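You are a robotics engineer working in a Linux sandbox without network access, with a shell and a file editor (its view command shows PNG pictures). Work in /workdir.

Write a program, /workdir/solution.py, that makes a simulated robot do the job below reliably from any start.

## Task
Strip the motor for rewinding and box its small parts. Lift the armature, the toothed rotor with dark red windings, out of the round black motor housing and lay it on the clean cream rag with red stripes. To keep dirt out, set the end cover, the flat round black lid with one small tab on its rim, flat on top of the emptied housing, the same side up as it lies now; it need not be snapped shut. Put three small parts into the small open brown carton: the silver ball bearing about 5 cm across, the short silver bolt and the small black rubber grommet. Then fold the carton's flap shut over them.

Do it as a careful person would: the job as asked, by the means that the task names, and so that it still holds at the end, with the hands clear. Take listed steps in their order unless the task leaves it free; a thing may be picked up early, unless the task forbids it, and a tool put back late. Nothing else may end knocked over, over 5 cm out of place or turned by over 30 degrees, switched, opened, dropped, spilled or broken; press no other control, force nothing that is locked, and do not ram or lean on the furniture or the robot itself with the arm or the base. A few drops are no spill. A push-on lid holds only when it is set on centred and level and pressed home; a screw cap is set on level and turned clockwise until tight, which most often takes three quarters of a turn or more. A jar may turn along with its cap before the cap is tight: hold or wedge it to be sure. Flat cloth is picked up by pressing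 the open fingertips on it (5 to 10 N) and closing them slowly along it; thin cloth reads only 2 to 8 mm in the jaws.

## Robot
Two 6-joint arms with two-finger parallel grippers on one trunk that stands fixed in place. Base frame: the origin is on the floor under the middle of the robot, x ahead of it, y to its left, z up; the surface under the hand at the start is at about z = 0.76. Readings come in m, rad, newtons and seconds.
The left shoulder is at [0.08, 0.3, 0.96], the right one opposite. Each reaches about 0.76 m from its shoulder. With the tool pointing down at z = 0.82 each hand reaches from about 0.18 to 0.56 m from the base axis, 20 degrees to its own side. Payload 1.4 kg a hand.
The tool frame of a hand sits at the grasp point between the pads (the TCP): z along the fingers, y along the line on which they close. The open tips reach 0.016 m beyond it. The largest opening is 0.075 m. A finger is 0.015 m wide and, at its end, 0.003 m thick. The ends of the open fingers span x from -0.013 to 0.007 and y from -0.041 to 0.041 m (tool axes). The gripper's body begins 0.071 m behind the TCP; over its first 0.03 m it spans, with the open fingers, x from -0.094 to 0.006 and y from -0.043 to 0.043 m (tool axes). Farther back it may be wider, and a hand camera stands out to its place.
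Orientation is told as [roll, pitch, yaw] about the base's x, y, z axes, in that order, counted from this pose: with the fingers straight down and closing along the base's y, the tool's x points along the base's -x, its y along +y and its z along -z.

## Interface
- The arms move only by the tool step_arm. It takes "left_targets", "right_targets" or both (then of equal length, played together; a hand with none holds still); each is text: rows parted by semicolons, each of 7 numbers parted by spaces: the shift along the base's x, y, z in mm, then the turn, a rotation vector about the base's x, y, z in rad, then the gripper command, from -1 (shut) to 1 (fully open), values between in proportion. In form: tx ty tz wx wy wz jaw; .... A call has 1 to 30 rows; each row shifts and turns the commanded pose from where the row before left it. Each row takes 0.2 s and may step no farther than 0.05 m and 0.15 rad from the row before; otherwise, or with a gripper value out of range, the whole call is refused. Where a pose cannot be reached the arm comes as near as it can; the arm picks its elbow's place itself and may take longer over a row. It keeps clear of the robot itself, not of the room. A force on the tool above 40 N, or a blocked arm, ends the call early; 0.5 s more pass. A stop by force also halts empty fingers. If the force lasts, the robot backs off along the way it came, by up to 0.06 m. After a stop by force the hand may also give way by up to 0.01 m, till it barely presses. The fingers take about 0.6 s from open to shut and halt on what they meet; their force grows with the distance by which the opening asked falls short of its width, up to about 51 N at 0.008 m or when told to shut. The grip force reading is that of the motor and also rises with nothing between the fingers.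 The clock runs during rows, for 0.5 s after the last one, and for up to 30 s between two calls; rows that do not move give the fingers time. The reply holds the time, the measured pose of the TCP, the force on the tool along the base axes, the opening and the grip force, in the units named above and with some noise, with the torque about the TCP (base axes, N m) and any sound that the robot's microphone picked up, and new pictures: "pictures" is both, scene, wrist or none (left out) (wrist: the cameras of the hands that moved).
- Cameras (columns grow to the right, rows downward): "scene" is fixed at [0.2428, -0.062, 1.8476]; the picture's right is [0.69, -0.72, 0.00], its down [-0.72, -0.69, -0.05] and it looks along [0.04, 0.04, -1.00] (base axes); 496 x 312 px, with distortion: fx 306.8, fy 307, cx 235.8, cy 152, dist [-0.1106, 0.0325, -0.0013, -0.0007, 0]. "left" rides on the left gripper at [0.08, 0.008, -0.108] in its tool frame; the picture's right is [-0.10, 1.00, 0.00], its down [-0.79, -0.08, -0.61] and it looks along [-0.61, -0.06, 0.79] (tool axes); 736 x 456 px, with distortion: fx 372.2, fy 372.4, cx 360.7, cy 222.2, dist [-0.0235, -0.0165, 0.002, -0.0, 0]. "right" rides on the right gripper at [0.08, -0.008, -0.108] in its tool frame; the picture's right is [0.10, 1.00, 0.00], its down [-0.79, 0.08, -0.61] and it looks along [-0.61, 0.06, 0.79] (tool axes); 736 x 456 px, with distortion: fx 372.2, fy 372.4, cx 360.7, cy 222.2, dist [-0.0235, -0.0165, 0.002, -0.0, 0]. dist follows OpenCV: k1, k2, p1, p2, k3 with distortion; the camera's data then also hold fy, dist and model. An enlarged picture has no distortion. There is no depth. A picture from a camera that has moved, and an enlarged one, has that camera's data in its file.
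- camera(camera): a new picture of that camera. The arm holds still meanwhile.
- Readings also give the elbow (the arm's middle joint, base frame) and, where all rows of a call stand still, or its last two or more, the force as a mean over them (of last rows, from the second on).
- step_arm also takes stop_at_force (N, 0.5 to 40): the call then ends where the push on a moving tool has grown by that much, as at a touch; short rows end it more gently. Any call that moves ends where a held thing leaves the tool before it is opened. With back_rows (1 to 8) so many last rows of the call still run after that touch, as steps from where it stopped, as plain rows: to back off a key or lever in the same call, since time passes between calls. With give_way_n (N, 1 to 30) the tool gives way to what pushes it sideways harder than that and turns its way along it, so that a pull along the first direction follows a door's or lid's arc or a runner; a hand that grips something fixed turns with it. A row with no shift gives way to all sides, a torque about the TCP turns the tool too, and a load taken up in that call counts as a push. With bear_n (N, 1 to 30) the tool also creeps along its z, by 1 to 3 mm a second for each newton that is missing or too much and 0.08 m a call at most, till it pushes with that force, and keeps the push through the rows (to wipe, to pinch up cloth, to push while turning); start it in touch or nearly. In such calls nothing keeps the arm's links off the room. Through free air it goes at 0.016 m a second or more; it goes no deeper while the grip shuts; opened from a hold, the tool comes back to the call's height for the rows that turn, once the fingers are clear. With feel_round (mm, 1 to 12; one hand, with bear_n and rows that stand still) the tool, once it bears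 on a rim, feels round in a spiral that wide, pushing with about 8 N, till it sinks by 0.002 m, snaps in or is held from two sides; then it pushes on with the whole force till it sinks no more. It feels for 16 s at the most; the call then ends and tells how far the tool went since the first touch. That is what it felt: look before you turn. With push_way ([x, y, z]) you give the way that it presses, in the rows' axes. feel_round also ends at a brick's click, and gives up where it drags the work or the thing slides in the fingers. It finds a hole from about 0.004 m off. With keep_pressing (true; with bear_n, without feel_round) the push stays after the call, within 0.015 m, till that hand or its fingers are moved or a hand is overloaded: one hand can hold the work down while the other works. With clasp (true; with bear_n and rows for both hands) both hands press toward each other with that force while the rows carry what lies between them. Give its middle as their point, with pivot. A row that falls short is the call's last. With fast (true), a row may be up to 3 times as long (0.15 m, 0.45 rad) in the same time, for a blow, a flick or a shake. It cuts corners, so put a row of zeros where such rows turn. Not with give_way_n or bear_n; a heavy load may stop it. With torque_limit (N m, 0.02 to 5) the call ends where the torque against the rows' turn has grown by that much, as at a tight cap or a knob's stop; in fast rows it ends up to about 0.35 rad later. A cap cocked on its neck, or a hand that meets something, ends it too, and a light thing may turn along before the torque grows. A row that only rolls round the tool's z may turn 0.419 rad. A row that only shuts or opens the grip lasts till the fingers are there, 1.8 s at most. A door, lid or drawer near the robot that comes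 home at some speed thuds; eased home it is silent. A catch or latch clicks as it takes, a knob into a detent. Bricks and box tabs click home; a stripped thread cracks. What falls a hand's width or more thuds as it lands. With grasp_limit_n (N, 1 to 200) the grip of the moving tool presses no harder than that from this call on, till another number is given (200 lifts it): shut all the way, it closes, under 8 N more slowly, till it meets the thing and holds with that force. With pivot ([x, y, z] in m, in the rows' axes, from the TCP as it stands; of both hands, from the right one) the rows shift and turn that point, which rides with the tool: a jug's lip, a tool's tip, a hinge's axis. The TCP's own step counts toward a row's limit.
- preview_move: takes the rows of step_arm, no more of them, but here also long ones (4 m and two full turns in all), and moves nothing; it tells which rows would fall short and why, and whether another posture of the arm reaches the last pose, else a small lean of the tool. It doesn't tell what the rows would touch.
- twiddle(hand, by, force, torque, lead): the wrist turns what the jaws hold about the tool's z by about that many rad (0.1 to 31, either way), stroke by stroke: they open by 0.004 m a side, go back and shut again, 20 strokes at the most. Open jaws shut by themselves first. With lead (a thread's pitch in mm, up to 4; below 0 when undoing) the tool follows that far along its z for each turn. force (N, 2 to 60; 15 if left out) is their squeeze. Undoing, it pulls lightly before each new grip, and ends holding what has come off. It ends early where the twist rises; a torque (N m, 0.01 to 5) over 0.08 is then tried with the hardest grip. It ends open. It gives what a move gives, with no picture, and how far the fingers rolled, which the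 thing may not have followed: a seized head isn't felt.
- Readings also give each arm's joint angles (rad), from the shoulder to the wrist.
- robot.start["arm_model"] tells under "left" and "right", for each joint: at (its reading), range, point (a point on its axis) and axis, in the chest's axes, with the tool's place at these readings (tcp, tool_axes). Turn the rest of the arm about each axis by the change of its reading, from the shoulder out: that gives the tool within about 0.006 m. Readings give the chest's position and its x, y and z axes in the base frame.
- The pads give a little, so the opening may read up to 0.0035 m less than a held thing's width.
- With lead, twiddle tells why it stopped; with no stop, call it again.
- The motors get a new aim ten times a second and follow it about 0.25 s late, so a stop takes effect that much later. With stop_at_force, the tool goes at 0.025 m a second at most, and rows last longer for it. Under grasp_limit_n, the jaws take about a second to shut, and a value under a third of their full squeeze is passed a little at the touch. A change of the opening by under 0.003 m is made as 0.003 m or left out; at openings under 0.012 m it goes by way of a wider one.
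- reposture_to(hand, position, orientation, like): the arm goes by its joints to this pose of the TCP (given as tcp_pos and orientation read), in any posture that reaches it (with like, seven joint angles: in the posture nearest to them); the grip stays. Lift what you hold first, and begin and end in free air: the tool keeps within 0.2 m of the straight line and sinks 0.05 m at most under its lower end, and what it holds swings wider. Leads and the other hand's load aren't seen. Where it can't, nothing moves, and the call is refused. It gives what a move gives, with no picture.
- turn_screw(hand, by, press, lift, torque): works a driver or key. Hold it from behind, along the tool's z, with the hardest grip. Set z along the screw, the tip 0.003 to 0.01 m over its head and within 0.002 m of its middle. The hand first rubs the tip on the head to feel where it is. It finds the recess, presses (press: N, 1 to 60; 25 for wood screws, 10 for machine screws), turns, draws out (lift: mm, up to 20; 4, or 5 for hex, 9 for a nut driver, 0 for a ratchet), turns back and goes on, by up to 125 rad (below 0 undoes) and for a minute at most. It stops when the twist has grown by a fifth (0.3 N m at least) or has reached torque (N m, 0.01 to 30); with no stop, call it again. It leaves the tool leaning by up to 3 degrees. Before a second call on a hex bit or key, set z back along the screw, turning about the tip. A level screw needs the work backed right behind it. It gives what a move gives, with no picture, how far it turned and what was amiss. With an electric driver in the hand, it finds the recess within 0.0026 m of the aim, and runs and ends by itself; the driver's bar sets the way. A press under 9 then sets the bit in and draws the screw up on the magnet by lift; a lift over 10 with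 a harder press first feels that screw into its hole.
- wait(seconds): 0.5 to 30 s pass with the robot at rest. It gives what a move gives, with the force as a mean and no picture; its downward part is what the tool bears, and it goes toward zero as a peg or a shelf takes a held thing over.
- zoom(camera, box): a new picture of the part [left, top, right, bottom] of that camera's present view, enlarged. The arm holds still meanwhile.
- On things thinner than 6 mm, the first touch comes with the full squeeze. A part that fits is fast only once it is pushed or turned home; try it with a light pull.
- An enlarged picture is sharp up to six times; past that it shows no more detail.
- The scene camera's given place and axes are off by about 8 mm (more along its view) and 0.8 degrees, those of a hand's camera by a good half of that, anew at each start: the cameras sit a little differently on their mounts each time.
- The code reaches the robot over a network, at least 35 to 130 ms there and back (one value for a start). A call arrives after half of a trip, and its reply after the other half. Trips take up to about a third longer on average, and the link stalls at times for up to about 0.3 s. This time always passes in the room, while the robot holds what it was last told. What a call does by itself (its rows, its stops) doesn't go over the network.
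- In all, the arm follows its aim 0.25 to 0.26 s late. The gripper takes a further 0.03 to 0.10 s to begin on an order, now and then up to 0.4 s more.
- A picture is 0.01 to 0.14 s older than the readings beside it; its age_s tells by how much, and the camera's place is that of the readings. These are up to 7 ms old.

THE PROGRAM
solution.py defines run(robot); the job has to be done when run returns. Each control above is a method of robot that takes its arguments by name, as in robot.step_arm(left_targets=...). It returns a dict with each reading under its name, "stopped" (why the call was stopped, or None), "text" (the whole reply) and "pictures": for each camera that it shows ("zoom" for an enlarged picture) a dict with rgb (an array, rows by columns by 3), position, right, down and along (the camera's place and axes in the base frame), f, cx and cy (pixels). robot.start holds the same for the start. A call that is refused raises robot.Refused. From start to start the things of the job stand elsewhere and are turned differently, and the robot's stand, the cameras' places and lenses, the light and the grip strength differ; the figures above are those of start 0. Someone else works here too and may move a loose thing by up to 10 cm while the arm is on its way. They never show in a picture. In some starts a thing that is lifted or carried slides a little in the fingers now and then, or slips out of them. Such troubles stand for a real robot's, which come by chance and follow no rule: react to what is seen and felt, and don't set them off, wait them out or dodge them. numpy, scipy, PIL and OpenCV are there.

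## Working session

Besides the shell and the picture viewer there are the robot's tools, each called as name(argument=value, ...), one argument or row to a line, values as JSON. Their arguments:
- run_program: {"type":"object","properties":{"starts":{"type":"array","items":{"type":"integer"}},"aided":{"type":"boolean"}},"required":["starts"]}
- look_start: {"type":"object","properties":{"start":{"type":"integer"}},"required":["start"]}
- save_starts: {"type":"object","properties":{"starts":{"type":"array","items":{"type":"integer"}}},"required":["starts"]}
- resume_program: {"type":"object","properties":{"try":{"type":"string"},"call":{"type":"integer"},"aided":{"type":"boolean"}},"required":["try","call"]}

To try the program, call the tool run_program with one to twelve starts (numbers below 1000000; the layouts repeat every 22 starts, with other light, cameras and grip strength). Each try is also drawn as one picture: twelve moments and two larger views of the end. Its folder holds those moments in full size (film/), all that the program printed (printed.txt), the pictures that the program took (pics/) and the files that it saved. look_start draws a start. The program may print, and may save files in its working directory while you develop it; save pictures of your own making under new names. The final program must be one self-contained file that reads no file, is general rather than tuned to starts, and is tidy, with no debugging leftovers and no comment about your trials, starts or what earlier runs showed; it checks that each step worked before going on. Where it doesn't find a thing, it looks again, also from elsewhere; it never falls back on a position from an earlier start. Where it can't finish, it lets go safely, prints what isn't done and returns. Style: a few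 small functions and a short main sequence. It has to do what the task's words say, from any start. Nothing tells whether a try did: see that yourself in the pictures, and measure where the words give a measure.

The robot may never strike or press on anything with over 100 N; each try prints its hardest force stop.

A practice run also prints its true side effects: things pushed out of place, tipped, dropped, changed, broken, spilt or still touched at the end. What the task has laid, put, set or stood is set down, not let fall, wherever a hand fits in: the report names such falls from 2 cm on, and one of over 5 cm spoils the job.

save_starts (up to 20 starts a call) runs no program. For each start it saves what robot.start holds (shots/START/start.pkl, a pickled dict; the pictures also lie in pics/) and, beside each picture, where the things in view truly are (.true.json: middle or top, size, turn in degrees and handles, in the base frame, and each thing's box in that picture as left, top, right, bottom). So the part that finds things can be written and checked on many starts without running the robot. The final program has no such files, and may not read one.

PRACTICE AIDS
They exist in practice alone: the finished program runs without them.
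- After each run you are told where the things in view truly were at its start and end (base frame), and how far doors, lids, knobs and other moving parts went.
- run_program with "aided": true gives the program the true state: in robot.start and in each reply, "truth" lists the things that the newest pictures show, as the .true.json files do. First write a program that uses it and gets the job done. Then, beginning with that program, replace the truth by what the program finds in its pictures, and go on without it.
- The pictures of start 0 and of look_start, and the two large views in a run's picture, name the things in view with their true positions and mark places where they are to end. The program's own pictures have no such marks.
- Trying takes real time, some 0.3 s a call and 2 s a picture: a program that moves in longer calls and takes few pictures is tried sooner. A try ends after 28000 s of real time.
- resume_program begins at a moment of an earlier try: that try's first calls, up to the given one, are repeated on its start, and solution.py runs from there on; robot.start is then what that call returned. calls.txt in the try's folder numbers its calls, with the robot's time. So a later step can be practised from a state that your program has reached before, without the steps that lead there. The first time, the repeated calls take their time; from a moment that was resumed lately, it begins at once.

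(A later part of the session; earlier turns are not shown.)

run_program(
  starts=[2,9,12,17,18,19,20,21],
  aided=true,
)

```text
start 2: the program ran to its end; ended at 539 s after 441 calls; force stops 0; side effects: none; picture: runs/030_start2/film.png
truly, at the start (base frame, m): motor armature middle [0.48, 0.23, 0.797], turned -90.0 degrees; clean cream rag middle [0.423, 0.438, 0.761], its own corners [[0.316, 0.535, 0.761], [0.325, 0.338, 0.761], [0.523, 0.345, 0.762], [0.515, 0.542, 0.761]], 100% lying open; motor end cover middle [0.461, 0.004, 0.774], turned 180.0 degrees; motor housing middle [0.48, 0.224, 0.783], turned -90.0 degrees; old bearing middle [0.333, 0.287, 0.767], turned 124.0 degrees; small open carton middle [0.402, -0.218, 0.817], turned 5.0 degrees; rubber grommet middle [0.38, 0.01, 0.771], turned -144.0 degrees; carton flap middle [0.396, -0.151, 0.881], turned to 11.7 degrees (shut 180.0, open 0.0); compressor shaft middle [0.654, 0.347, 0.904], turned to -0.0 degrees (shut 0.0, open 360.0); air-con compressor middle [0.672, 0.345, 0.833], turned -90.0 degrees; small pry bar middle [0.725, 0.291, 0.767], turned 4.0 degrees; grey screwdriver middle [0.698, 0.061, 0.776], turned -13.0 degrees; extension bar middle [0.698, 0.101, 0.768], turned -22.0 degrees; small spanner middle [0.76, 0.238, 0.765], turned -30.0 degrees; small hex key middle [0.765, 0.215, 0.766], turned -92.0 degrees; medium hex key middle [0.729, 0.151, 0.766], turned -160.0 degrees
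truly, at the end (base frame, m): motor armature middle [0.421, 0.439, 0.793], turned -90.0 degrees; clean cream rag middle [0.423, 0.438, 0.761], its own corners [[0.316, 0.535, 0.761], [0.325, 0.338, 0.761], [0.523, 0.345, 0.762], [0.515, 0.542, 0.761]], 100% lying open; motor end cover middle [0.477, 0.215, 0.82], turned -178.0 degrees; motor housing middle [0.479, 0.225, 0.783], turned -90.0 degrees; old bearing middle [0.392, -0.217, 0.771], turned 93.0 degrees; small open carton middle [0.402, -0.218, 0.817], turned 5.0 degrees; carton flap middle [0.4, -0.2, 0.879], turned to 174.1 degrees (shut 180.0, open 0.0); vice jaw middle [0.43, -0.718, 0.83], slid to -0.0 (shut 0.0, open 0.08); vice screw bar middle [0.43, -0.793, 0.806], turned to -0.0 degrees (shut 0.0, open 200.0)
truly, parts that move: carton flap turns from 180 (shut) to 0 (open) degrees: 11.7 at the start, 11.7 to 174.1 on the way, 174.1 at the end; compressor shaft turns from 0 (shut) to 360 (open) degrees: -0 at the start, -0 to -0 on the way, -0 at the end; vice jaw slides from 0 (shut) to 80 (open) mm: -0 at the start, -0 to -0 on the way, -0 at the end; compressor pulley seat turns from 0 (shut) to 360 (open) degrees: 0 at the start, 0 to 0 on the way, 0 at the end; vice screw bar turns from 0 (shut) to 200 (open) degrees: -0 at the start, -0 to -0 on the way, -0 at the end
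The job is done.
cpu 143

start 9: the program ran to its end; ended at 453 s after 363 calls; force stops 0; side effects: none; picture: runs/030_start9/film.png
truly, at the start (base frame, m): motor armature middle [0.48, 0.23, 0.797], turned -90.0 degrees; clean cream rag middle [0.423, 0.438, 0.761], its own corners [[0.316, 0.535, 0.761], [0.325, 0.338, 0.761], [0.523, 0.345, 0.762], [0.515, 0.542, 0.761]], 100% lying open; motor end cover middle [0.521, 0.05, 0.774], turned -90.0 degrees; motor housing middle [0.48, 0.224, 0.783], turned -90.0 degrees; old bearing middle [0.298, 0.201, 0.767], turned 126.0 degrees; small open carton middle [0.411, -0.139, 0.817], turned -85.0 degrees; rubber grommet middle [0.306, 0.014, 0.771], turned -110.0 degrees; short bolt middle [0.369, 0.175, 0.764], turned -111.0 degrees; carton flap middle [0.478, -0.133, 0.881], turned to 11.7 degrees (shut 180.0, open 0.0); compressor shaft middle [0.654, 0.347, 0.904], turned to -0.0 degrees (shut 0.0, open 360.0); air-con compressor middle [0.672, 0.345, 0.833], turned -90.0 degrees; small pry bar middle [0.725, 0.291, 0.767], turned 4.0 degrees; grey screwdriver middle [0.698, 0.061, 0.776], turned -13.0 degrees; extension bar middle [0.698, 0.101, 0.768], turned -22.0 degrees; small spanner middle [0.76, 0.238, 0.765], turned -30.0 degrees; small hex key middle [0.765, 0.215, 0.766], turned -92.0 degrees
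truly, at the end (base frame, m): motor armature middle [0.407, 0.428, 0.792], turned -88.0 degrees; clean cream rag middle [0.423, 0.438, 0.761], its own corners [[0.316, 0.535, 0.761], [0.325, 0.338, 0.761], [0.523, 0.345, 0.762], [0.515, 0.542, 0.761]], 100% lying open; motor end cover middle [0.495, 0.23, 0.82], turned -89.0 degrees; motor housing middle [0.479, 0.225, 0.783], turned -90.0 degrees; old bearing middle [0.413, -0.158, 0.771], turned 135.0 degrees; small open carton middle [0.412, -0.139, 0.817], turned -86.0 degrees; carton flap middle [0.429, -0.138, 0.876], turned to 180.0 degrees (shut 180.0, open 0.0); vice jaw middle [0.43, -0.718, 0.83], slid to -0.0 (shut 0.0, open 0.08); vice screw bar middle [0.43, -0.793, 0.806], turned to -0.0 degrees (shut 0.0, open 200.0); six-hundred-millimetre wiper pack middle [0.263, 1.002, 1.07], turned 0.0 degrees
truly, parts that move: carton flap turns from 180 (shut) to 0 (open) degrees: 11.7 at the start, 11.7 to 180 on the way, 180 at the end; compressor shaft turns from 0 (shut) to 360 (open) degrees: -0 at the start, -0 to -0 on the way, -0 at the end; vice jaw slides from 0 (shut) to 80 (open) mm: -0 at the start, -0 to -0 on the way, -0 at the end; compressor pulley seat turns from 0 (shut) to 360 (open) degrees: 0 at the start, 0 to 0 on the way, 0 at the end; vice screw bar turns from 0 (shut) to 200 (open) degrees: -0 at the start, -0 to -0 on the way, -0 at the end
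The job is done.
cpu 121

start 12: the program ran to its end; ended at 499 s after 393 calls; force stops 0; side effects: none; picture: runs/030_start12/film.png
truly, at the start (base frame, m): motor armature middle [0.43, 0.23, 0.797], turned -90.0 degrees; clean cream rag middle [0.373, 0.438, 0.761], its own corners [[0.266, 0.535, 0.761], [0.275, 0.338, 0.761], [0.473, 0.345, 0.762], [0.465, 0.542, 0.761]], 100% lying open; motor end cover middle [0.418, 0.065, 0.774], turned 3.0 degrees; motor housing middle [0.43, 0.224, 0.783], turned -90.0 degrees; old bearing middle [0.254, 0.282, 0.767], turned -85.0 degrees; small open carton middle [0.396, -0.222, 0.817], turned 168.0 degrees; rubber grommet middle [0.245, 0.087, 0.771], turned -128.0 degrees; short bolt middle [0.327, 0.164, 0.764], turned -80.0 degrees; carton flap middle [0.382, -0.288, 0.881], turned to 11.2 degrees (shut 180.0, open 0.0); air-con compressor middle [0.622, 0.345, 0.833], turned -90.0 degrees; small pry bar middle [0.675, 0.291, 0.767], turned 4.0 degrees; grey screwdriver middle [0.648, 0.061, 0.776], turned -13.0 degrees; extension bar middle [0.648, 0.101, 0.768], turned -22.0 degrees; small spanner middle [0.71, 0.238, 0.765], turned -30.0 degrees; small hex key middle [0.715, 0.215, 0.766], turned -92.0 degrees; medium hex key middle [0.679, 0.151, 0.766], turned -160.0 degrees
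truly, at the end (base frame, m): motor armature middle [0.369, 0.437, 0.793], turned -90.0 degrees; clean cream rag middle [0.373, 0.438, 0.761], its own corners [[0.266, 0.535, 0.761], [0.275, 0.338, 0.761], [0.473, 0.345, 0.762], [0.465, 0.542, 0.761]], 100% lying open; motor end cover middle [0.426, 0.241, 0.82], turned 4.0 degrees; motor housing middle [0.43, 0.225, 0.783], turned -90.0 degrees; old bearing middle [0.385, -0.222, 0.771], turned -69.0 degrees; small open carton middle [0.396, -0.222, 0.817], turned 168.0 degrees; carton flap middle [0.392, -0.239, 0.876], turned to 180.0 degrees (shut 180.0, open 0.0); vice jaw middle [0.38, -0.718, 0.83], slid to -0.0 (shut 0.0, open 0.08); vice screw bar middle [0.38, -0.793, 0.806], turned to -0.0 degrees (shut 0.0, open 200.0)
truly, parts that move: carton flap turns from 180 (shut) to 0 (open) degrees: 11.2 at the start, 11.2 to 180 on the way, 180 at the end; vice jaw slides from 0 (shut) to 80 (open) mm: -0 at the start, -0 to -0 on the way, -0 at the end; compressor shaft turns from 0 (shut) to 360 (open) degrees: -0 at the start, -0 to -0 on the way, -0 at the end; compressor pulley seat turns from 0 (shut) to 360 (open) degrees: 0 at the start, 0 to 0 on the way, 0 at the end; vice screw bar turns from 0 (shut) to 200 (open) degrees: -0 at the start, -0 to -0 on the way, -0 at the end
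The job is done.
cpu 132

start 17: the program ran to its end; ended at 482 s after 397 calls; force stops 0; side effects: none; picture: runs/030_start17/film.png
truly, at the start (base frame, m): motor armature middle [0.43, 0.23, 0.797], turned -90.0 degrees; clean cream rag middle [0.373, 0.438, 0.761], its own corners [[0.266, 0.535, 0.761], [0.275, 0.338, 0.761], [0.473, 0.345, 0.762], [0.465, 0.542, 0.761]], 100% lying open; motor end cover middle [0.471, 0.05, 0.774], turned -90.0 degrees; motor housing middle [0.43, 0.224, 0.783], turned -90.0 degrees; old bearing middle [0.263, 0.241, 0.767], turned -74.0 degrees; small open carton middle [0.371, -0.16, 0.817], turned 62.0 degrees; rubber grommet middle [0.35, 0.004, 0.771], turned -82.0 degrees; carton flap middle [0.312, -0.128, 0.881], turned to 11.7 degrees (shut 180.0, open 0.0); compressor shaft middle [0.604, 0.347, 0.904], turned to -0.0 degrees (shut 0.0, open 360.0); compressor pulley seat middle [0.604, 0.347, 0.863], turned to 0.0 degrees (shut 0.0, open 360.0); air-con compressor middle [0.622, 0.345, 0.833], turned -90.0 degrees; small pry bar middle [0.675, 0.291, 0.767], turned 4.0 degrees; grey screwdriver middle [0.648, 0.061, 0.776], turned -13.0 degrees; extension bar middle [0.648, 0.101, 0.768], turned -22.0 degrees; small spanner middle [0.71, 0.238, 0.765], turned -30.0 degrees; small hex key middle [0.715, 0.215, 0.766], turned -92.0 degrees
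truly, at the end (base frame, m): motor armature middle [0.363, 0.436, 0.793], turned -89.0 degrees; clean cream rag middle [0.373, 0.438, 0.761], its own corners [[0.266, 0.535, 0.761], [0.275, 0.338, 0.761], [0.473, 0.345, 0.762], [0.465, 0.542, 0.761]], 100% lying open; motor end cover middle [0.44, 0.233, 0.82], turned -89.0 degrees; motor housing middle [0.428, 0.227, 0.783], turned -90.0 degrees; old bearing middle [0.361, -0.174, 0.771], turned -58.0 degrees; small open carton middle [0.371, -0.16, 0.817], turned 62.0 degrees; rubber grommet middle [0.385, -0.143, 0.776], turned -43.0 degrees; carton flap middle [0.355, -0.151, 0.876], turned to 180.0 degrees (shut 180.0, open 0.0); vice jaw middle [0.38, -0.718, 0.83], slid to -0.0 (shut 0.0, open 0.08); vice screw bar middle [0.38, -0.793, 0.806], turned to -0.0 degrees (shut 0.0, open 200.0)
truly, parts that move: carton flap turns from 180 (shut) to 0 (open) degrees: 11.7 at the start, 11.6 to 180 on the way, 180 at the end; compressor shaft turns from 0 (shut) to 360 (open) degrees: -0 at the start, -0 to -0 on the way, -0 at the end; compressor pulley seat turns from 0 (shut) to 360 (open) degrees: 0 at the start, 0 to 0 on the way, 0 at the end; vice jaw slides from 0 (shut) to 80 (open) mm: -0 at the start, -0 to -0 on the way, -0 at the end; vice screw bar turns from 0 (shut) to 200 (open) degrees: -0 at the start, -0 to -0 on the way, -0 at the end
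Setback: the bearing is not where it was.
The job is done.
cpu 131

start 18: the program ran to its end; ended at 694 s after 440 calls; force stops 0; side effects: none; picture: runs/030_start18/film.png
truly, at the start (base frame, m): motor armature middle [0.48, 0.23, 0.797], turned -90.0 degrees; clean cream rag middle [0.423, 0.438, 0.761], its own corners [[0.316, 0.535, 0.761], [0.325, 0.338, 0.761], [0.523, 0.345, 0.762], [0.515, 0.542, 0.761]], 100% lying open; motor end cover middle [0.521, 0.05, 0.774], turned -90.0 degrees; motor housing middle [0.48, 0.224, 0.783], turned -90.0 degrees; old bearing middle [0.363, 0.264, 0.767], turned -128.0 degrees; small open carton middle [0.461, -0.19, 0.817], turned -72.0 degrees; rubber grommet middle [0.421, 0.002, 0.771], turned -7.0 degrees; short bolt middle [0.476, 0.121, 0.764], turned 28.0 degrees; carton flap middle [0.525, -0.169, 0.881], turned to 11.7 degrees (shut 180.0, open 0.0); air-con compressor middle [0.672, 0.345, 0.833], turned -90.0 degrees; small pry bar middle [0.725, 0.291, 0.767], turned 4.0 degrees; grey screwdriver middle [0.698, 0.061, 0.776], turned -13.0 degrees; extension bar middle [0.698, 0.101, 0.768], turned -22.0 degrees; small spanner middle [0.76, 0.238, 0.765], turned -30.0 degrees; small hex key middle [0.765, 0.215, 0.766], turned -92.0 degrees; medium hex key middle [0.729, 0.151, 0.766], turned -160.0 degrees
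truly, at the end (base frame, m): motor armature middle [0.418, 0.434, 0.794], turned -90.0 degrees; clean cream rag middle [0.423, 0.438, 0.761], its own corners [[0.316, 0.535, 0.761], [0.325, 0.338, 0.761], [0.523, 0.345, 0.762], [0.515, 0.542, 0.761]], 100% lying open; motor end cover middle [0.49, 0.232, 0.82], turned -92.0 degrees; motor housing middle [0.479, 0.226, 0.783], turned -90.0 degrees; old bearing middle [0.467, -0.204, 0.771], turned -16.0 degrees; small open carton middle [0.462, -0.19, 0.817], turned -73.0 degrees; rubber grommet middle [0.499, -0.216, 0.789], turned 136.0 degrees; short bolt middle [0.482, -0.166, 0.768], turned -100.0 degrees; carton flap middle [0.479, -0.185, 0.876], turned to 180.0 degrees (shut 180.0, open 0.0); vice jaw middle [0.43, -0.718, 0.83], slid to -0.0 (shut 0.0, open 0.08); vice screw bar middle [0.43, -0.793, 0.806], turned to -0.0 degrees (shut 0.0, open 200.0)
truly, parts that move: carton flap turns from 180 (shut) to 0 (open) degrees: 11.7 at the start, 11.7 to 180 on the way, 180 at the end; vice jaw slides from 0 (shut) to 80 (open) mm: -0 at the start, -0 to -0 on the way, -0 at the end; compressor shaft turns from 0 (shut) to 360 (open) degrees: -0 at the start, -0 to -0 on the way, -0 at the end; compressor pulley seat turns from 0 (shut) to 360 (open) degrees: 0 at the start, 0 to 0 on the way, 0 at the end; vice screw bar turns from 0 (shut) to 200 (open) degrees: -0 at the start, -0 to -0 on the way, -0 at the end
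Setback: the carton is not where it was.
Setback: the fingers missed the bolt.
Setback: the fingers missed the bolt.
The job is done.
cpu 159

start 19: the program ran to its end; ended at 574 s after 443 calls; force stops 0; side effects: none; picture: runs/030_start19/film.png
truly, at the start (base frame, m): motor armature middle [0.43, 0.23, 0.797], turned -90.0 degrees; clean cream rag middle [0.373, 0.438, 0.761], its own corners [[0.266, 0.535, 0.761], [0.275, 0.338, 0.761], [0.473, 0.345, 0.762], [0.465, 0.542, 0.761]], 100% lying open; motor end cover middle [0.471, 0.05, 0.774], turned -90.0 degrees; motor housing middle [0.43, 0.224, 0.783], turned -90.0 degrees; old bearing middle [0.242, 0.234, 0.767], turned 104.0 degrees; small open carton middle [0.284, -0.173, 0.817], turned -29.0 degrees; rubber grommet middle [0.317, -0.005, 0.771], turned 155.0 degrees; short bolt middle [0.344, 0.264, 0.764], turned 1.0 degrees; carton flap middle [0.317, -0.115, 0.881], turned to 11.7 degrees (shut 180.0, open 0.0); air-con compressor middle [0.622, 0.345, 0.833], turned -90.0 degrees; small pry bar middle [0.675, 0.291, 0.767], turned 4.0 degrees; grey screwdriver middle [0.648, 0.061, 0.776], turned -13.0 degrees; extension bar middle [0.648, 0.101, 0.768], turned -22.0 degrees; small spanner middle [0.71, 0.238, 0.765], turned -30.0 degrees; small hex key middle [0.715, 0.215, 0.766], turned -92.0 degrees; medium hex key middle [0.679, 0.151, 0.766], turned -160.0 degrees
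truly, at the end (base frame, m): motor armature middle [0.377, 0.437, 0.793], turned -91.0 degrees; clean cream rag middle [0.373, 0.438, 0.761], its own corners [[0.266, 0.535, 0.761], [0.275, 0.338, 0.761], [0.473, 0.345, 0.762], [0.465, 0.542, 0.761]], 100% lying open; motor end cover middle [0.44, 0.231, 0.82], turned -91.0 degrees; motor housing middle [0.428, 0.225, 0.783], turned -90.0 degrees; old bearing middle [0.284, -0.171, 0.771], turned 106.0 degrees; small open carton middle [0.286, -0.173, 0.817], turned -28.0 degrees; rubber grommet middle [0.299, -0.205, 0.776], turned 118.0 degrees; short bolt middle [0.248, -0.157, 0.768], turned -23.0 degrees; carton flap middle [0.294, -0.157, 0.876], turned to 180.0 degrees (shut 180.0, open 0.0); vice jaw middle [0.38, -0.718, 0.83], slid to -0.0 (shut 0.0, open 0.08); vice screw bar middle [0.38, -0.793, 0.806], turned to -0.0 degrees (shut 0.0, open 200.0)
truly, parts that move: carton flap turns from 180 (shut) to 0 (open) degrees: 11.7 at the start, 11.7 to 180 on the way, 180 at the end; vice jaw slides from 0 (shut) to 80 (open) mm: -0 at the start, -0 to -0 on the way, -0 at the end; compressor shaft turns from 0 (shut) to 360 (open) degrees: -0 at the start, -0 to -0 on the way, -0 at the end; compressor pulley seat turns from 0 (shut) to 360 (open) degrees: 0 at the start, 0 to 0 on the way, 0 at the end; vice screw bar turns from 0 (shut) to 200 (open) degrees: -0 at the start, -0 to -0 on the way, -0 at the end
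Setback: the left arm stopped: stopped in row 1 (left hand): the held thing left the tool; the commanded pose is now the measured one.
Setback: the bearing is not where it was.
The job is done.
cpu 149

start 20: the program ran to its end; ended at 456 s after 305 calls; force stops 0; side effects: none; picture: runs/030_start20/film.png
truly, at the start (base frame, m): motor armature middle [0.43, 0.23, 0.797], turned -90.0 degrees; clean cream rag middle [0.373, 0.438, 0.761], its own corners [[0.266, 0.535, 0.761], [0.275, 0.338, 0.761], [0.473, 0.345, 0.762], [0.465, 0.542, 0.761]], 100% lying open; motor end cover middle [0.416, 0.058, 0.774], turned -3.0 degrees; motor housing middle [0.43, 0.224, 0.783], turned -90.0 degrees; old bearing middle [0.243, 0.177, 0.767], turned 172.0 degrees; small open carton middle [0.28, -0.092, 0.817], turned 163.0 degrees; rubber grommet middle [0.26, 0.061, 0.771], turned -135.0 degrees; carton flap middle [0.261, -0.156, 0.881], turned to 11.7 degrees (shut 180.0, open 0.0); air-con compressor middle [0.622, 0.345, 0.833], turned -90.0 degrees; small pry bar middle [0.675, 0.291, 0.767], turned 4.0 degrees; grey screwdriver middle [0.648, 0.061, 0.776], turned -13.0 degrees; extension bar middle [0.648, 0.101, 0.768], turned -22.0 degrees; small spanner middle [0.71, 0.238, 0.765], turned -30.0 degrees; small hex key middle [0.715, 0.215, 0.766], turned -92.0 degrees; medium hex key middle [0.679, 0.151, 0.766], turned -160.0 degrees; chrome wrench socket middle [0.763, 0.281, 0.772], turned -5.0 degrees
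truly, at the end (base frame, m): motor armature middle [0.37, 0.439, 0.793], turned -90.0 degrees; clean cream rag middle [0.373, 0.438, 0.761], its own corners [[0.266, 0.535, 0.761], [0.275, 0.338, 0.761], [0.473, 0.345, 0.762], [0.465, 0.542, 0.761]], 100% lying open; motor end cover middle [0.43, 0.242, 0.82], turned -3.0 degrees; motor housing middle [0.429, 0.226, 0.783], turned -90.0 degrees; old bearing middle [0.28, -0.094, 0.771], turned 168.0 degrees; small open carton middle [0.28, -0.092, 0.817], turned 163.0 degrees; rubber grommet middle [0.279, -0.092, 0.789], turned -74.0 degrees; short bolt middle [0.247, -0.068, 0.768], turned 16.0 degrees; carton flap middle [0.275, -0.109, 0.876], turned to 180.0 degrees (shut 180.0, open 0.0); vice jaw middle [0.38, -0.718, 0.83], slid to -0.0 (shut 0.0, open 0.08); vice screw bar middle [0.38, -0.793, 0.806], turned to -0.0 degrees (shut 0.0, open 200.0)
truly, parts that move: carton flap turns from 180 (shut) to 0 (open) degrees: 11.7 at the start, 11.7 to 180 on the way, 180 at the end; compressor shaft turns from 0 (shut) to 360 (open) degrees: -0 at the start, -0 to -0 on the way, -0 at the end; compressor pulley seat turns from 0 (shut) to 360 (open) degrees: 0 at the start, 0 to 0 on the way, 0 at the end; vice jaw slides from 0 (shut) to 80 (open) mm: -0 at the start, -0 to -0 on the way, -0 at the end; vice screw bar turns from 0 (shut) to 200 (open) degrees: -0 at the start, -0 to -0 on the way, -0 at the end
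The job is done.
cpu 115

start 21: the program ran to its end; ended at 502 s after 377 calls; force stops 0; side effects: none; picture: runs/030_start21/film.png
truly, at the start (base frame, m): motor armature middle [0.43, 0.18, 0.797], turned -90.0 degrees; clean cream rag middle [0.373, 0.388, 0.761], its own corners [[0.266, 0.485, 0.761], [0.275, 0.288, 0.761], [0.473, 0.295, 0.762], [0.465, 0.492, 0.761]], 100% lying open; motor end cover middle [0.471, 0.0, 0.774], turned -90.0 degrees; motor housing middle [0.43, 0.174, 0.783], turned -90.0 degrees; old bearing middle [0.314, 0.189, 0.767], turned 76.0 degrees; small open carton middle [0.292, -0.163, 0.817], turned -19.0 degrees; rubber grommet middle [0.322, 0.064, 0.771], turned -84.0 degrees; short bolt middle [0.33, 0.122, 0.764], turned -43.0 degrees; carton flap middle [0.314, -0.1, 0.881], turned to 11.7 degrees (shut 180.0, open 0.0); compressor shaft middle [0.604, 0.297, 0.904], turned to -0.0 degrees (shut 0.0, open 360.0); air-con compressor middle [0.622, 0.295, 0.833], turned -90.0 degrees; small pry bar middle [0.675, 0.241, 0.767], turned 4.0 degrees; small spanner middle [0.71, 0.188, 0.765], turned -30.0 degrees; small hex key middle [0.715, 0.165, 0.766], turned -92.0 degrees; ball-pein hammer middle [0.652, -0.11, 0.777], turned -25.0 degrees; extension bar middle [0.648, 0.051, 0.768], turned -22.0 degrees
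truly, at the end (base frame, m): motor armature middle [0.369, 0.387, 0.794], turned -89.0 degrees; clean cream rag middle [0.373, 0.388, 0.761], its own corners [[0.266, 0.485, 0.761], [0.275, 0.288, 0.761], [0.473, 0.295, 0.762], [0.465, 0.492, 0.761]], 100% lying open; motor end cover middle [0.442, 0.18, 0.82], turned -91.0 degrees; motor housing middle [0.43, 0.174, 0.783], turned -90.0 degrees; old bearing middle [0.28, -0.157, 0.771], turned 100.0 degrees; small open carton middle [0.292, -0.163, 0.817], turned -19.0 degrees; carton flap middle [0.298, -0.147, 0.876], turned to 180.0 degrees (shut 180.0, open 0.0); vice jaw middle [0.38, -0.768, 0.83], slid to -0.0 (shut 0.0, open 0.08); six-hundred-millimetre wiper pack middle [0.213, 0.952, 1.07], turned 0.0 degrees; vice screw bar middle [0.38, -0.843, 0.806], turned to -0.0 degrees (shut 0.0, open 200.0)
truly, parts that move: carton flap turns from 180 (shut) to 0 (open) degrees: 11.7 at the start, 11.7 to 180 on the way, 180 at the end; compressor shaft turns from 0 (shut) to 360 (open) degrees: -0 at the start, -0 to -0 on the way, -0 at the end; vice jaw slides from 0 (shut) to 80 (open) mm: -0 at the start, -0 to -0 on the way, -0 at the end; vice screw bar turns from 0 (shut) to 200 (open) degrees: -0 at the start, -0 to -0 on the way, -0 at the end; compressor pulley seat turns from 0 (shut) to 360 (open) degrees: 0 at the start, 0 to 0 on the way, 0 at the end
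Setback: the right arm stopped: stopped in row 5 (right hand): the held thing left the tool; the commanded pose is now the measured one.
The job is done.
cpu 131
```

```bash
cd /workdir && ls runs | tail -20 && wc -l src/*.py && cat src/f_job.py
```

```text
028_start4
028_start5
029_start1
029_start10
029_start12
029_start14
029_start15
029_start16
029_start2
029_start6
029_start7
029_start9
030_start12
030_start17
030_start18
030_start19
030_start2
030_start20
030_start21
030_start9
  236 src/a_geometry.py
  135 src/b_calibration.py
  240 src/c_arms.py
  258 src/d_finding.py
  160 src/e_planning.py
  394 src/f_job.py
 1423 total

# ---------------------------------------------------------------- the bench

Load = namedtuple("Load", "name points refuge")  # refuge: a tool pose at which it can be set down
PARTS = ("bearing", "bolt", "grommet")


class Bench:
    """The arms, and what is known of the things on the table."""

    def __init__(self, robot):
        self.robot, self.calibration = robot, Calibration(robot.start["pictures"]["scene"])
        self.arms = {side: Arm(robot, side, self.calibration) for side in SIDES}
        self.things, self.unseen, self.boxed = {}, set(KINDS), set()
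        self.let_downs, self.tried, self.fold = [], [], None
        self.front, self.clutter = None, None

    def ready(self):
        return self.front is not None

    def get_ready(self):
        mosaic, views = calibrate(self.robot, list(self.arms.values()), self.calibration)
        for name in KINDS:
            self.locate(name, [mosaic]) or self.locate(name, views)
        self.front, clutter = front_edge(mosaic), find_clutter(mosaic, views)
        for name, thing in self.things.items():
            distance = cKDTree(points_of(name, thing)[:, :2]).query(clutter[:, :2])[0]
            clutter = clutter[distance > 0.012 + 0.3 * KINDS[name].shape[:, 2].max()]
        self.clutter = clutter[clutter[:, 0] > self.front + 0.02]

    def plausible(self, name, found):
        """Not the cover taken for the housing; and each close look that showed nothing there raises the bar."""
        if name == "housing" and "cover" in self.things and gap(found.place, self.things["cover"].place) < 0.03:
            return False
        let_downs = sum(other == name and gap(found.place, place) < 0.015 for other, place in self.let_downs)
        return found.score >= KINDS[name].least + 0.04 * let_downs

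    def search(self, name, sources, middle, half):
        """Of several pictures, two have to agree."""
        seen = [found for source in sources for found in KINDS[name].find(source, middle, half) if self.plausible(name, found)]
        return best(found for found in seen if len(sources) == 1 or sum(gap(found.place, other.place) < 0.01 for other in seen) > 1)

    def locate(self, name, sources):
        """Look for a thing where it was, and then all over."""
        found = NOTHING
        if name in self.things:
            found = self.search(name, sources, self.things[name].place, 0.01 + 0.4 * KINDS[name].shape[:, 0].max())
        if not found.score:
            found = self.search(name, sources, WORK_MIDDLE, WORK_HALF)
        if not found.score:
            self.unseen.add(name)
            return False
        self.things[name] = found
        self.unseen.discard(name)
        return True

    def look_over(self):
        for arm in self.arms.values():
            arm.park()
        mosaic = survey(self.robot, self.calibration, WORK_MIDDLE, WORK_HALF)
        for name in KINDS:
            if name == "carton" and self.fold is not None:
                self.check_flap(mosaic)
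            elif name in self.boxed:
                self.check_boxed(name, mosaic)
            elif not (name == "housing" and self.covered()):
                self.locate(name, [mosaic])

    def check_boxed(self, name, source):
        """A part that is seen lying outside has not gone into the carton."""
        carton = self.things["carton"]
        found = self.search(name, [source], carton.place, 0.2)
        u, v, _ = apply(np.linalg.inv(pose_of(carton)), found.place)
        if found.score > KINDS[name].least + 0.05 and box(u, v, 0.11, 0.085) > 0.005:
            self.things[name] = found
            self.boxed.discard(name)
            self.unseen.discard(name)

    def check_flap(self, source):
        carton = self.things["carton"]
        fits = [(best(carton_fits(source, carton.place, 0.03, turns(5, 55, carton.yaw), fold)), fold)
                for fold in np.radians([12, 50, 90, 125, 150, 180])]
        found, self.fold = max(fits, key=lambda fit: fit[0].score)
        if found.score:
            self.things["carton"] = found

    def covered(self):
        return "cover" in self.things and self.things["cover"].place[2] > TABLE + 0.02

    def need(self, name):
        """What the scene camera does not show is looked for with the hands' cameras."""
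        views = []
        for arm in self.arms.values():
            if name in self.unseen:
                views += look_around(arm)
                self.locate(name, views)
        if name in self.unseen:
            raise Trouble(f"the {name} is not in sight")
        return self.things[name]

    def room(self, *without):
        return cKDTree(np.concatenate(
            [self.clutter] + [points_of(name, thing) for name, thing in self.things.items() if name not in without]))

    def choose(self, ways, hindrance, limit=np.inf):
        """The cheapest way that the arm can go; one that has been tried counts as dearer."""
        ways = list(ways)
        queue = [(way.cost + strain(way.side, way.poses), index, False) for index, way in enumerate(ways)]
        heapq.heapify(queue)
        while queue and queue[0][0] < limit:
            cost, index, complete = heapq.heappop(queue)
            way = ways[index]
            if not complete:
                tries = sum(apart(way.poses[0], pose) < 0.02 for pose in self.tried)
                heapq.heappush(queue, (cost + hindrance(way) + 0.3 * tries, index, True))
            elif self.arms[way.side].can_follow(lead_in(way.side, way.poses[0])[:3] + way.poses):
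                self.tried.append(way.poses[0])
                return way._replace(cost=cost)
        return None

    def hindrance(self, name):
        """For ways that begin and end with the fingers round this thing."""
        room, hand = self.room(name), hand_points(KINDS[name].opening)
        return lambda way: crowding(room, hand, lead_in(way.side, way.poses[0]) + way.poses
                                    + (lead_in(way.side, way.poses[-1]) if len(way.poses) > 1 else []))

    def free_spot(self, name):
        """A bare place that both arms reach."""
        spots = grid([self.front + 0.17, 0.04], [0.1, 0.12], TABLE, 0.01).reshape(-1, 3)
        free = np.minimum(self.room(name).query(spots + UP * 0.02)[0], 0.12)
        far = sum(np.clip(np.linalg.norm((spots - arm_base(side))[:, :2], axis=1) - 0.4, 0, None) for side in SIDES)
        return spots[np.argmax(free - 0.3 * far)]


# ---------------------------------------------------------------- handling

def grasps_of(name, thing):
    return KINDS[name].grasps(thing, KINDS[name].opening)


def track(name, view, thing):
    """The thing close to where it was. The cover's tab may be hidden; the bearing's size also tells its height."""
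    if name == "cover":
        return best(found for radius in (33.8, 34.8, 35.8)
                    for found in cover_tops(view, thing.place, 0.014, turns(1.5, 24, thing.yaw), radius))
    if name == "bearing":
        return best(found for z in TABLE + np.arange(-0.002, 0.007, 0.002)
                    for found in find_bearing(view, np.append(thing.place[:2], z), 0.022))
    return best(KINDS[name].find(view, thing.place, 0.018))


def sight(bench, arm, name, grasp):
    """Look at a thing with the hand's camera, and return the grasp for where it is now."""
    seen = track(name, arm.look(), bench.things[name])
    if seen.score < 0.8 * KINDS[name].least:
        bench.let_downs.append((name, bench.things[name].place))
        raise Trouble(f"the {name} is not where it was")
    bench.things[name] = seen
    near = min((pose for _, pose in grasps_of(name, seen)), key=lambda pose: apart(pose, grasp))
    if apart(near, grasp) > 0.03:
        raise Trouble(f"the {name} has been turned")
    return near


def lookout(arm, name, thing, grasp, distance):
    """The hand turned as for the grasp, with the thing's top in sight just clear of the fingers."""
    top = thing.place + UP * KINDS[name].shape[:, 2].max()
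    return in_reach(arm.side, frame(grasp[:3, :3], top + grasp[:3, :3] @ [0.45 * distance - 0.03, 0, -distance]))


def close_in(bench, arm, name, grasp):
    """Look from afar and then from close by, until the looks agree."""
    afar = lookout(arm, name, bench.things[name], grasp, 0.095)
    arm.swing(aloft(arm.side, afar))
    arm.line(afar)
    grasp = sight(bench, arm, name, grasp)
    if name != "cover":
        arm.line(in_reach(arm.side, back(grasp, 0.06)))
    for _ in range(3):
        arm.line(lookout(arm, name, bench.things[name], grasp, 0.045) if name == "cover" else back(grasp, 0.035))
        before, grasp = grasp, sight(bench, arm, name, grasp)
        if apart(before, grasp) < 0.004:
            break
    return grasp


def pick_up(bench, name, way):
    arm, kind = bench.arms[way.side], KINDS[name]
    arm.width = kind.opening
    grasp = close_in(bench, arm, name, way.poses[0])
    if name == "cover":
        arm.line(in_reach(arm.side, back(grasp, 0.06)))
    arm.ease(grasp)
    blocked = arm.pose()[2, 3] > grasp[2, 3] + 0.008
    if blocked or not kind.held[0] < arm.jaws(0, grasp_limit_n=kind.force) < kind.held[1]:
        arm.let_go(kind.opening)
        raise Trouble(f"the fingers missed the {name}")
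    arm.load = Load(name, apply(np.linalg.inv(grasp), points_of(name, bench.things[name])), grasp)
    return grasp


def holds(arm):
    return arm.reading("opening") > KINDS[arm.load.name].held[0]


def check_hold(arm):
    if not holds(arm):
        raise Trouble(f"the {arm.load.name} has slipped out")


def plan_carry(bench, name, target):
    """A way to take a thing level to the target, and how to get its path from the grasp as it turns out."""
    rise = rise_over(bench.room(name), name, bench.things[name], target)

    def path(grasp, spin, shares=np.linspace(0, 1, 5)):
        return carry_path(grasp, bench.things[name].place, target, spin, rise, 0 if name == "armature" else 0.6, shares)
    ways = (Way(bias + 0.1 * abs(spin), side, path(grasp, spin), spin)
            for side, (bias, grasp) in product(SIDES, grasps_of(name, bench.things[name])) if strain(side, [grasp]) < np.inf
            for spin in turns(30, 270, np.radians(15)))
    way = bench.choose(ways, bench.hindrance(name))
    if not way:
        raise Trouble(f"there is no way to carry the {name}")
    return way, path


def carry(bench, name, target):
    """Take a thing level to the target and set it down there."""
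    bench.need(name)
    way, path = plan_carry(bench, name, target)
    arm, grasp = bench.arms[way.side], pick_up(bench, name, way)
    _, lifted, *level, down = path(grasp, way.detail, [0, *steps_for(way.poses[1], way.poses[-2], 0.02, 0.1)])
    arm.line(between(grasp, lifted, 0.3), 0.005)
    arm.learn()
    arm.line(lifted, 0.008)
    if name == "armature":
        arm.load = arm.load._replace(refuge=down)
    arm.settle(0.004)
    arm.follow(level)
    arm.settle()
    check_hold(arm)
    if not arm.touch_down(down):
        raise Trouble(f"nothing bears the {name}")
    arm.let_go(KINDS[name].opening)
    bench.things[name] = bench.things[name]._replace(place=target, yaw=bench.things[name].yaw + way.detail)


def mark_boxed(bench, name):
    bench.boxed.add(name)
    bench.things.pop(name, None)


def check_carton(arm, carton):
    seen = best(carton_fits(arm.look(), carton.place, 0.04, turns(5, 25, carton.yaw), 0.2))
    if seen.score < 0.3 or gap(seen.place, carton.place) > 0.022:
        raise Trouble("the carton is not where it was")


def drop_in(bench, arm):
    """Lower the load into the carton and let go of it there."""
    name, carton, release = arm.load.name, bench.things["carton"], arm.reading("opening") + 0.006
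    way = bench.choose(ways_into(carton, hand_points(release), arm.load.points[::3]), lambda way: 0)
    if not way:
        raise Trouble("there is no way into the carton")
    above, *inside = way.poses
    arm.swing(aloft(arm.side, shifted(above, 0.045 * above[:3, 0])))
    check_carton(arm, carton)
    arm.line(shifted(above, 0.01 * UP))
    arm.settle()
    for pose in [above, *inside]:
        check_hold(arm)
        arm.learn()
        arm.line(pose, 0.008)
        if arm.miss() > 0.011:
            raise Trouble("the way into the carton is blocked")
    arm.let_go(release)
    mark_boxed(bench, name)
    for pose in [*inside[-2::-1], above]:
        arm.line(pose)


def recover(bench):
    """Free the hands: what they still hold is set down, and what fell over the carton's mouth lies in it."""
    for arm in bench.arms.values():
        if not arm.load:
            continue
        name, refuge = arm.load.name, arm.load.refuge
        with suppress(Trouble):
            arm.jaws(0)
        if holds(arm):
            for move, pose in [(arm.line, aloft(arm.side, arm.goal)), (arm.swing, aloft(arm.side, refuge)), (arm.touch_down, refuge)]:
                with suppress(Trouble):
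                    move(pose)
        elif name in PARTS and gap(arm.pose()[:3, 3], bench.things["carton"].place) < 0.08:
            mark_boxed(bench, name)
        with suppress(Trouble):
            arm.let_go(arm.reading("opening") + 0.012)


# ---------------------------------------------------------------- the job

def armature_on_rag(bench):
    offset = apply(np.linalg.inv(pose_of(bench.need("rag"))), bench.need("armature").place)
    return abs(offset[:2]).max() < 0.045


def lay_armature(bench):
    carry(bench, "armature", bench.need("rag").place)


def cover_on_housing(bench):
    return gap(bench.need("cover").place, bench.need("housing").place) < 0.006 and bench.covered()


def set_cover(bench):
    carry(bench, "cover", bench.need("housing").place + UP * HOUSING_HEIGHT)


def parts_boxed(bench):
    return bench.boxed >= set(PARTS)


def box_part(bench):
    """The right hand boxes the next part; one that lies too far for it is first brought nearer."""
    name, arm = next(name for name in PARTS if name not in bench.boxed), bench.arms["right"]
    bench.need("carton")
    ways = (Way(bias, "right", [grasp]) for bias, grasp in grasps_of(name, bench.need(name)))
    spot = bench.free_spot(name)
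    way = bench.choose(ways, bench.hindrance(name), 0.8 if gap(spot, bench.things[name].place) > 0.06 else np.inf)
    if not way:
        return carry(bench, name, spot)
    pick_up(bench, name, way)
    arm.withdraw()
    check_hold(arm)
    drop_in(bench, arm)


def flap_shut(bench):
    return bench.fold is not None and bench.fold > 3


def shut_flap(bench):
    carton, hand = bench.need("carton"), hand_points(0)
    room, body = bench.room(), cKDTree(apply(pose_of(carton), CARTON_BODY))
    way = bench.choose(ways_round_flap(carton), lambda way: (
        crowding(room, hand, lead_in(way.side, way.poses[0]) + way.poses[:1]) + crowding(body, hand, way.poses[1:])))
    if not way:
        raise Trouble("there is no way under the flap")
    arm, rotation = bench.arms[way.side], way.poses[0][:3, :3]
    under, *round_hinge, shut = flap_path(carton, rotation, way.detail, np.radians([*range(-24, 138, 6), *range(138, 166, 2), 180]))
    shut = shifted(shut, UP * (TABLE + CARTON_HEIGHT - 0.002 - apply(shut, hand[hand[:, 2] > 0.01])[:, 2].min()))
    arm.width, bench.fold = 0, 0.0
    top, _, hover, *_ = lead_in(arm.side, under)
    arm.swing(top)
    arm.line(hover)
    arm.settle()
    arm.line(under, 0.008)
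    arm.line(round_hinge[0], 0.006)
    arm.learn()
    arm.follow(round_hinge)
    arm.learn()
    arm.line(shut, 0.002)
    arm.line(shifted(shut, UP * 0.03))


JOB = [("find the things on the table", Bench.ready, Bench.get_ready, 3),
       ("lay the armature on the rag", armature_on_rag, lay_armature, 6),
       ("set the cover on the housing", cover_on_housing, set_cover, 6),
       ("put the bearing, the bolt and the grommet into the carton", parts_boxed, box_part, 16),
       ("fold the flap shut", flap_shut, shut_flap, 5)]


def accomplish(bench, done, act, attempts):
    """Act and look again until the step is seen to be done."""
    bench.tried = []
    for attempt in range(attempts + 1):
        try:
            if done(bench):
                return True
            if attempt < attempts:
                act(bench)
        except Trouble as trouble:
            print(f"Setback: {trouble}.")
            recover(bench)
        bench.look_over()
    return False


def run(robot):
    bench = Bench(robot)
    for index, (_, *step) in enumerate(JOB):
        if not accomplish(bench, *step):
            print("Not done: " + "; ".join(task for task, *_ in JOB[index:]) + ".")
            return
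    print("The job is done.")
```

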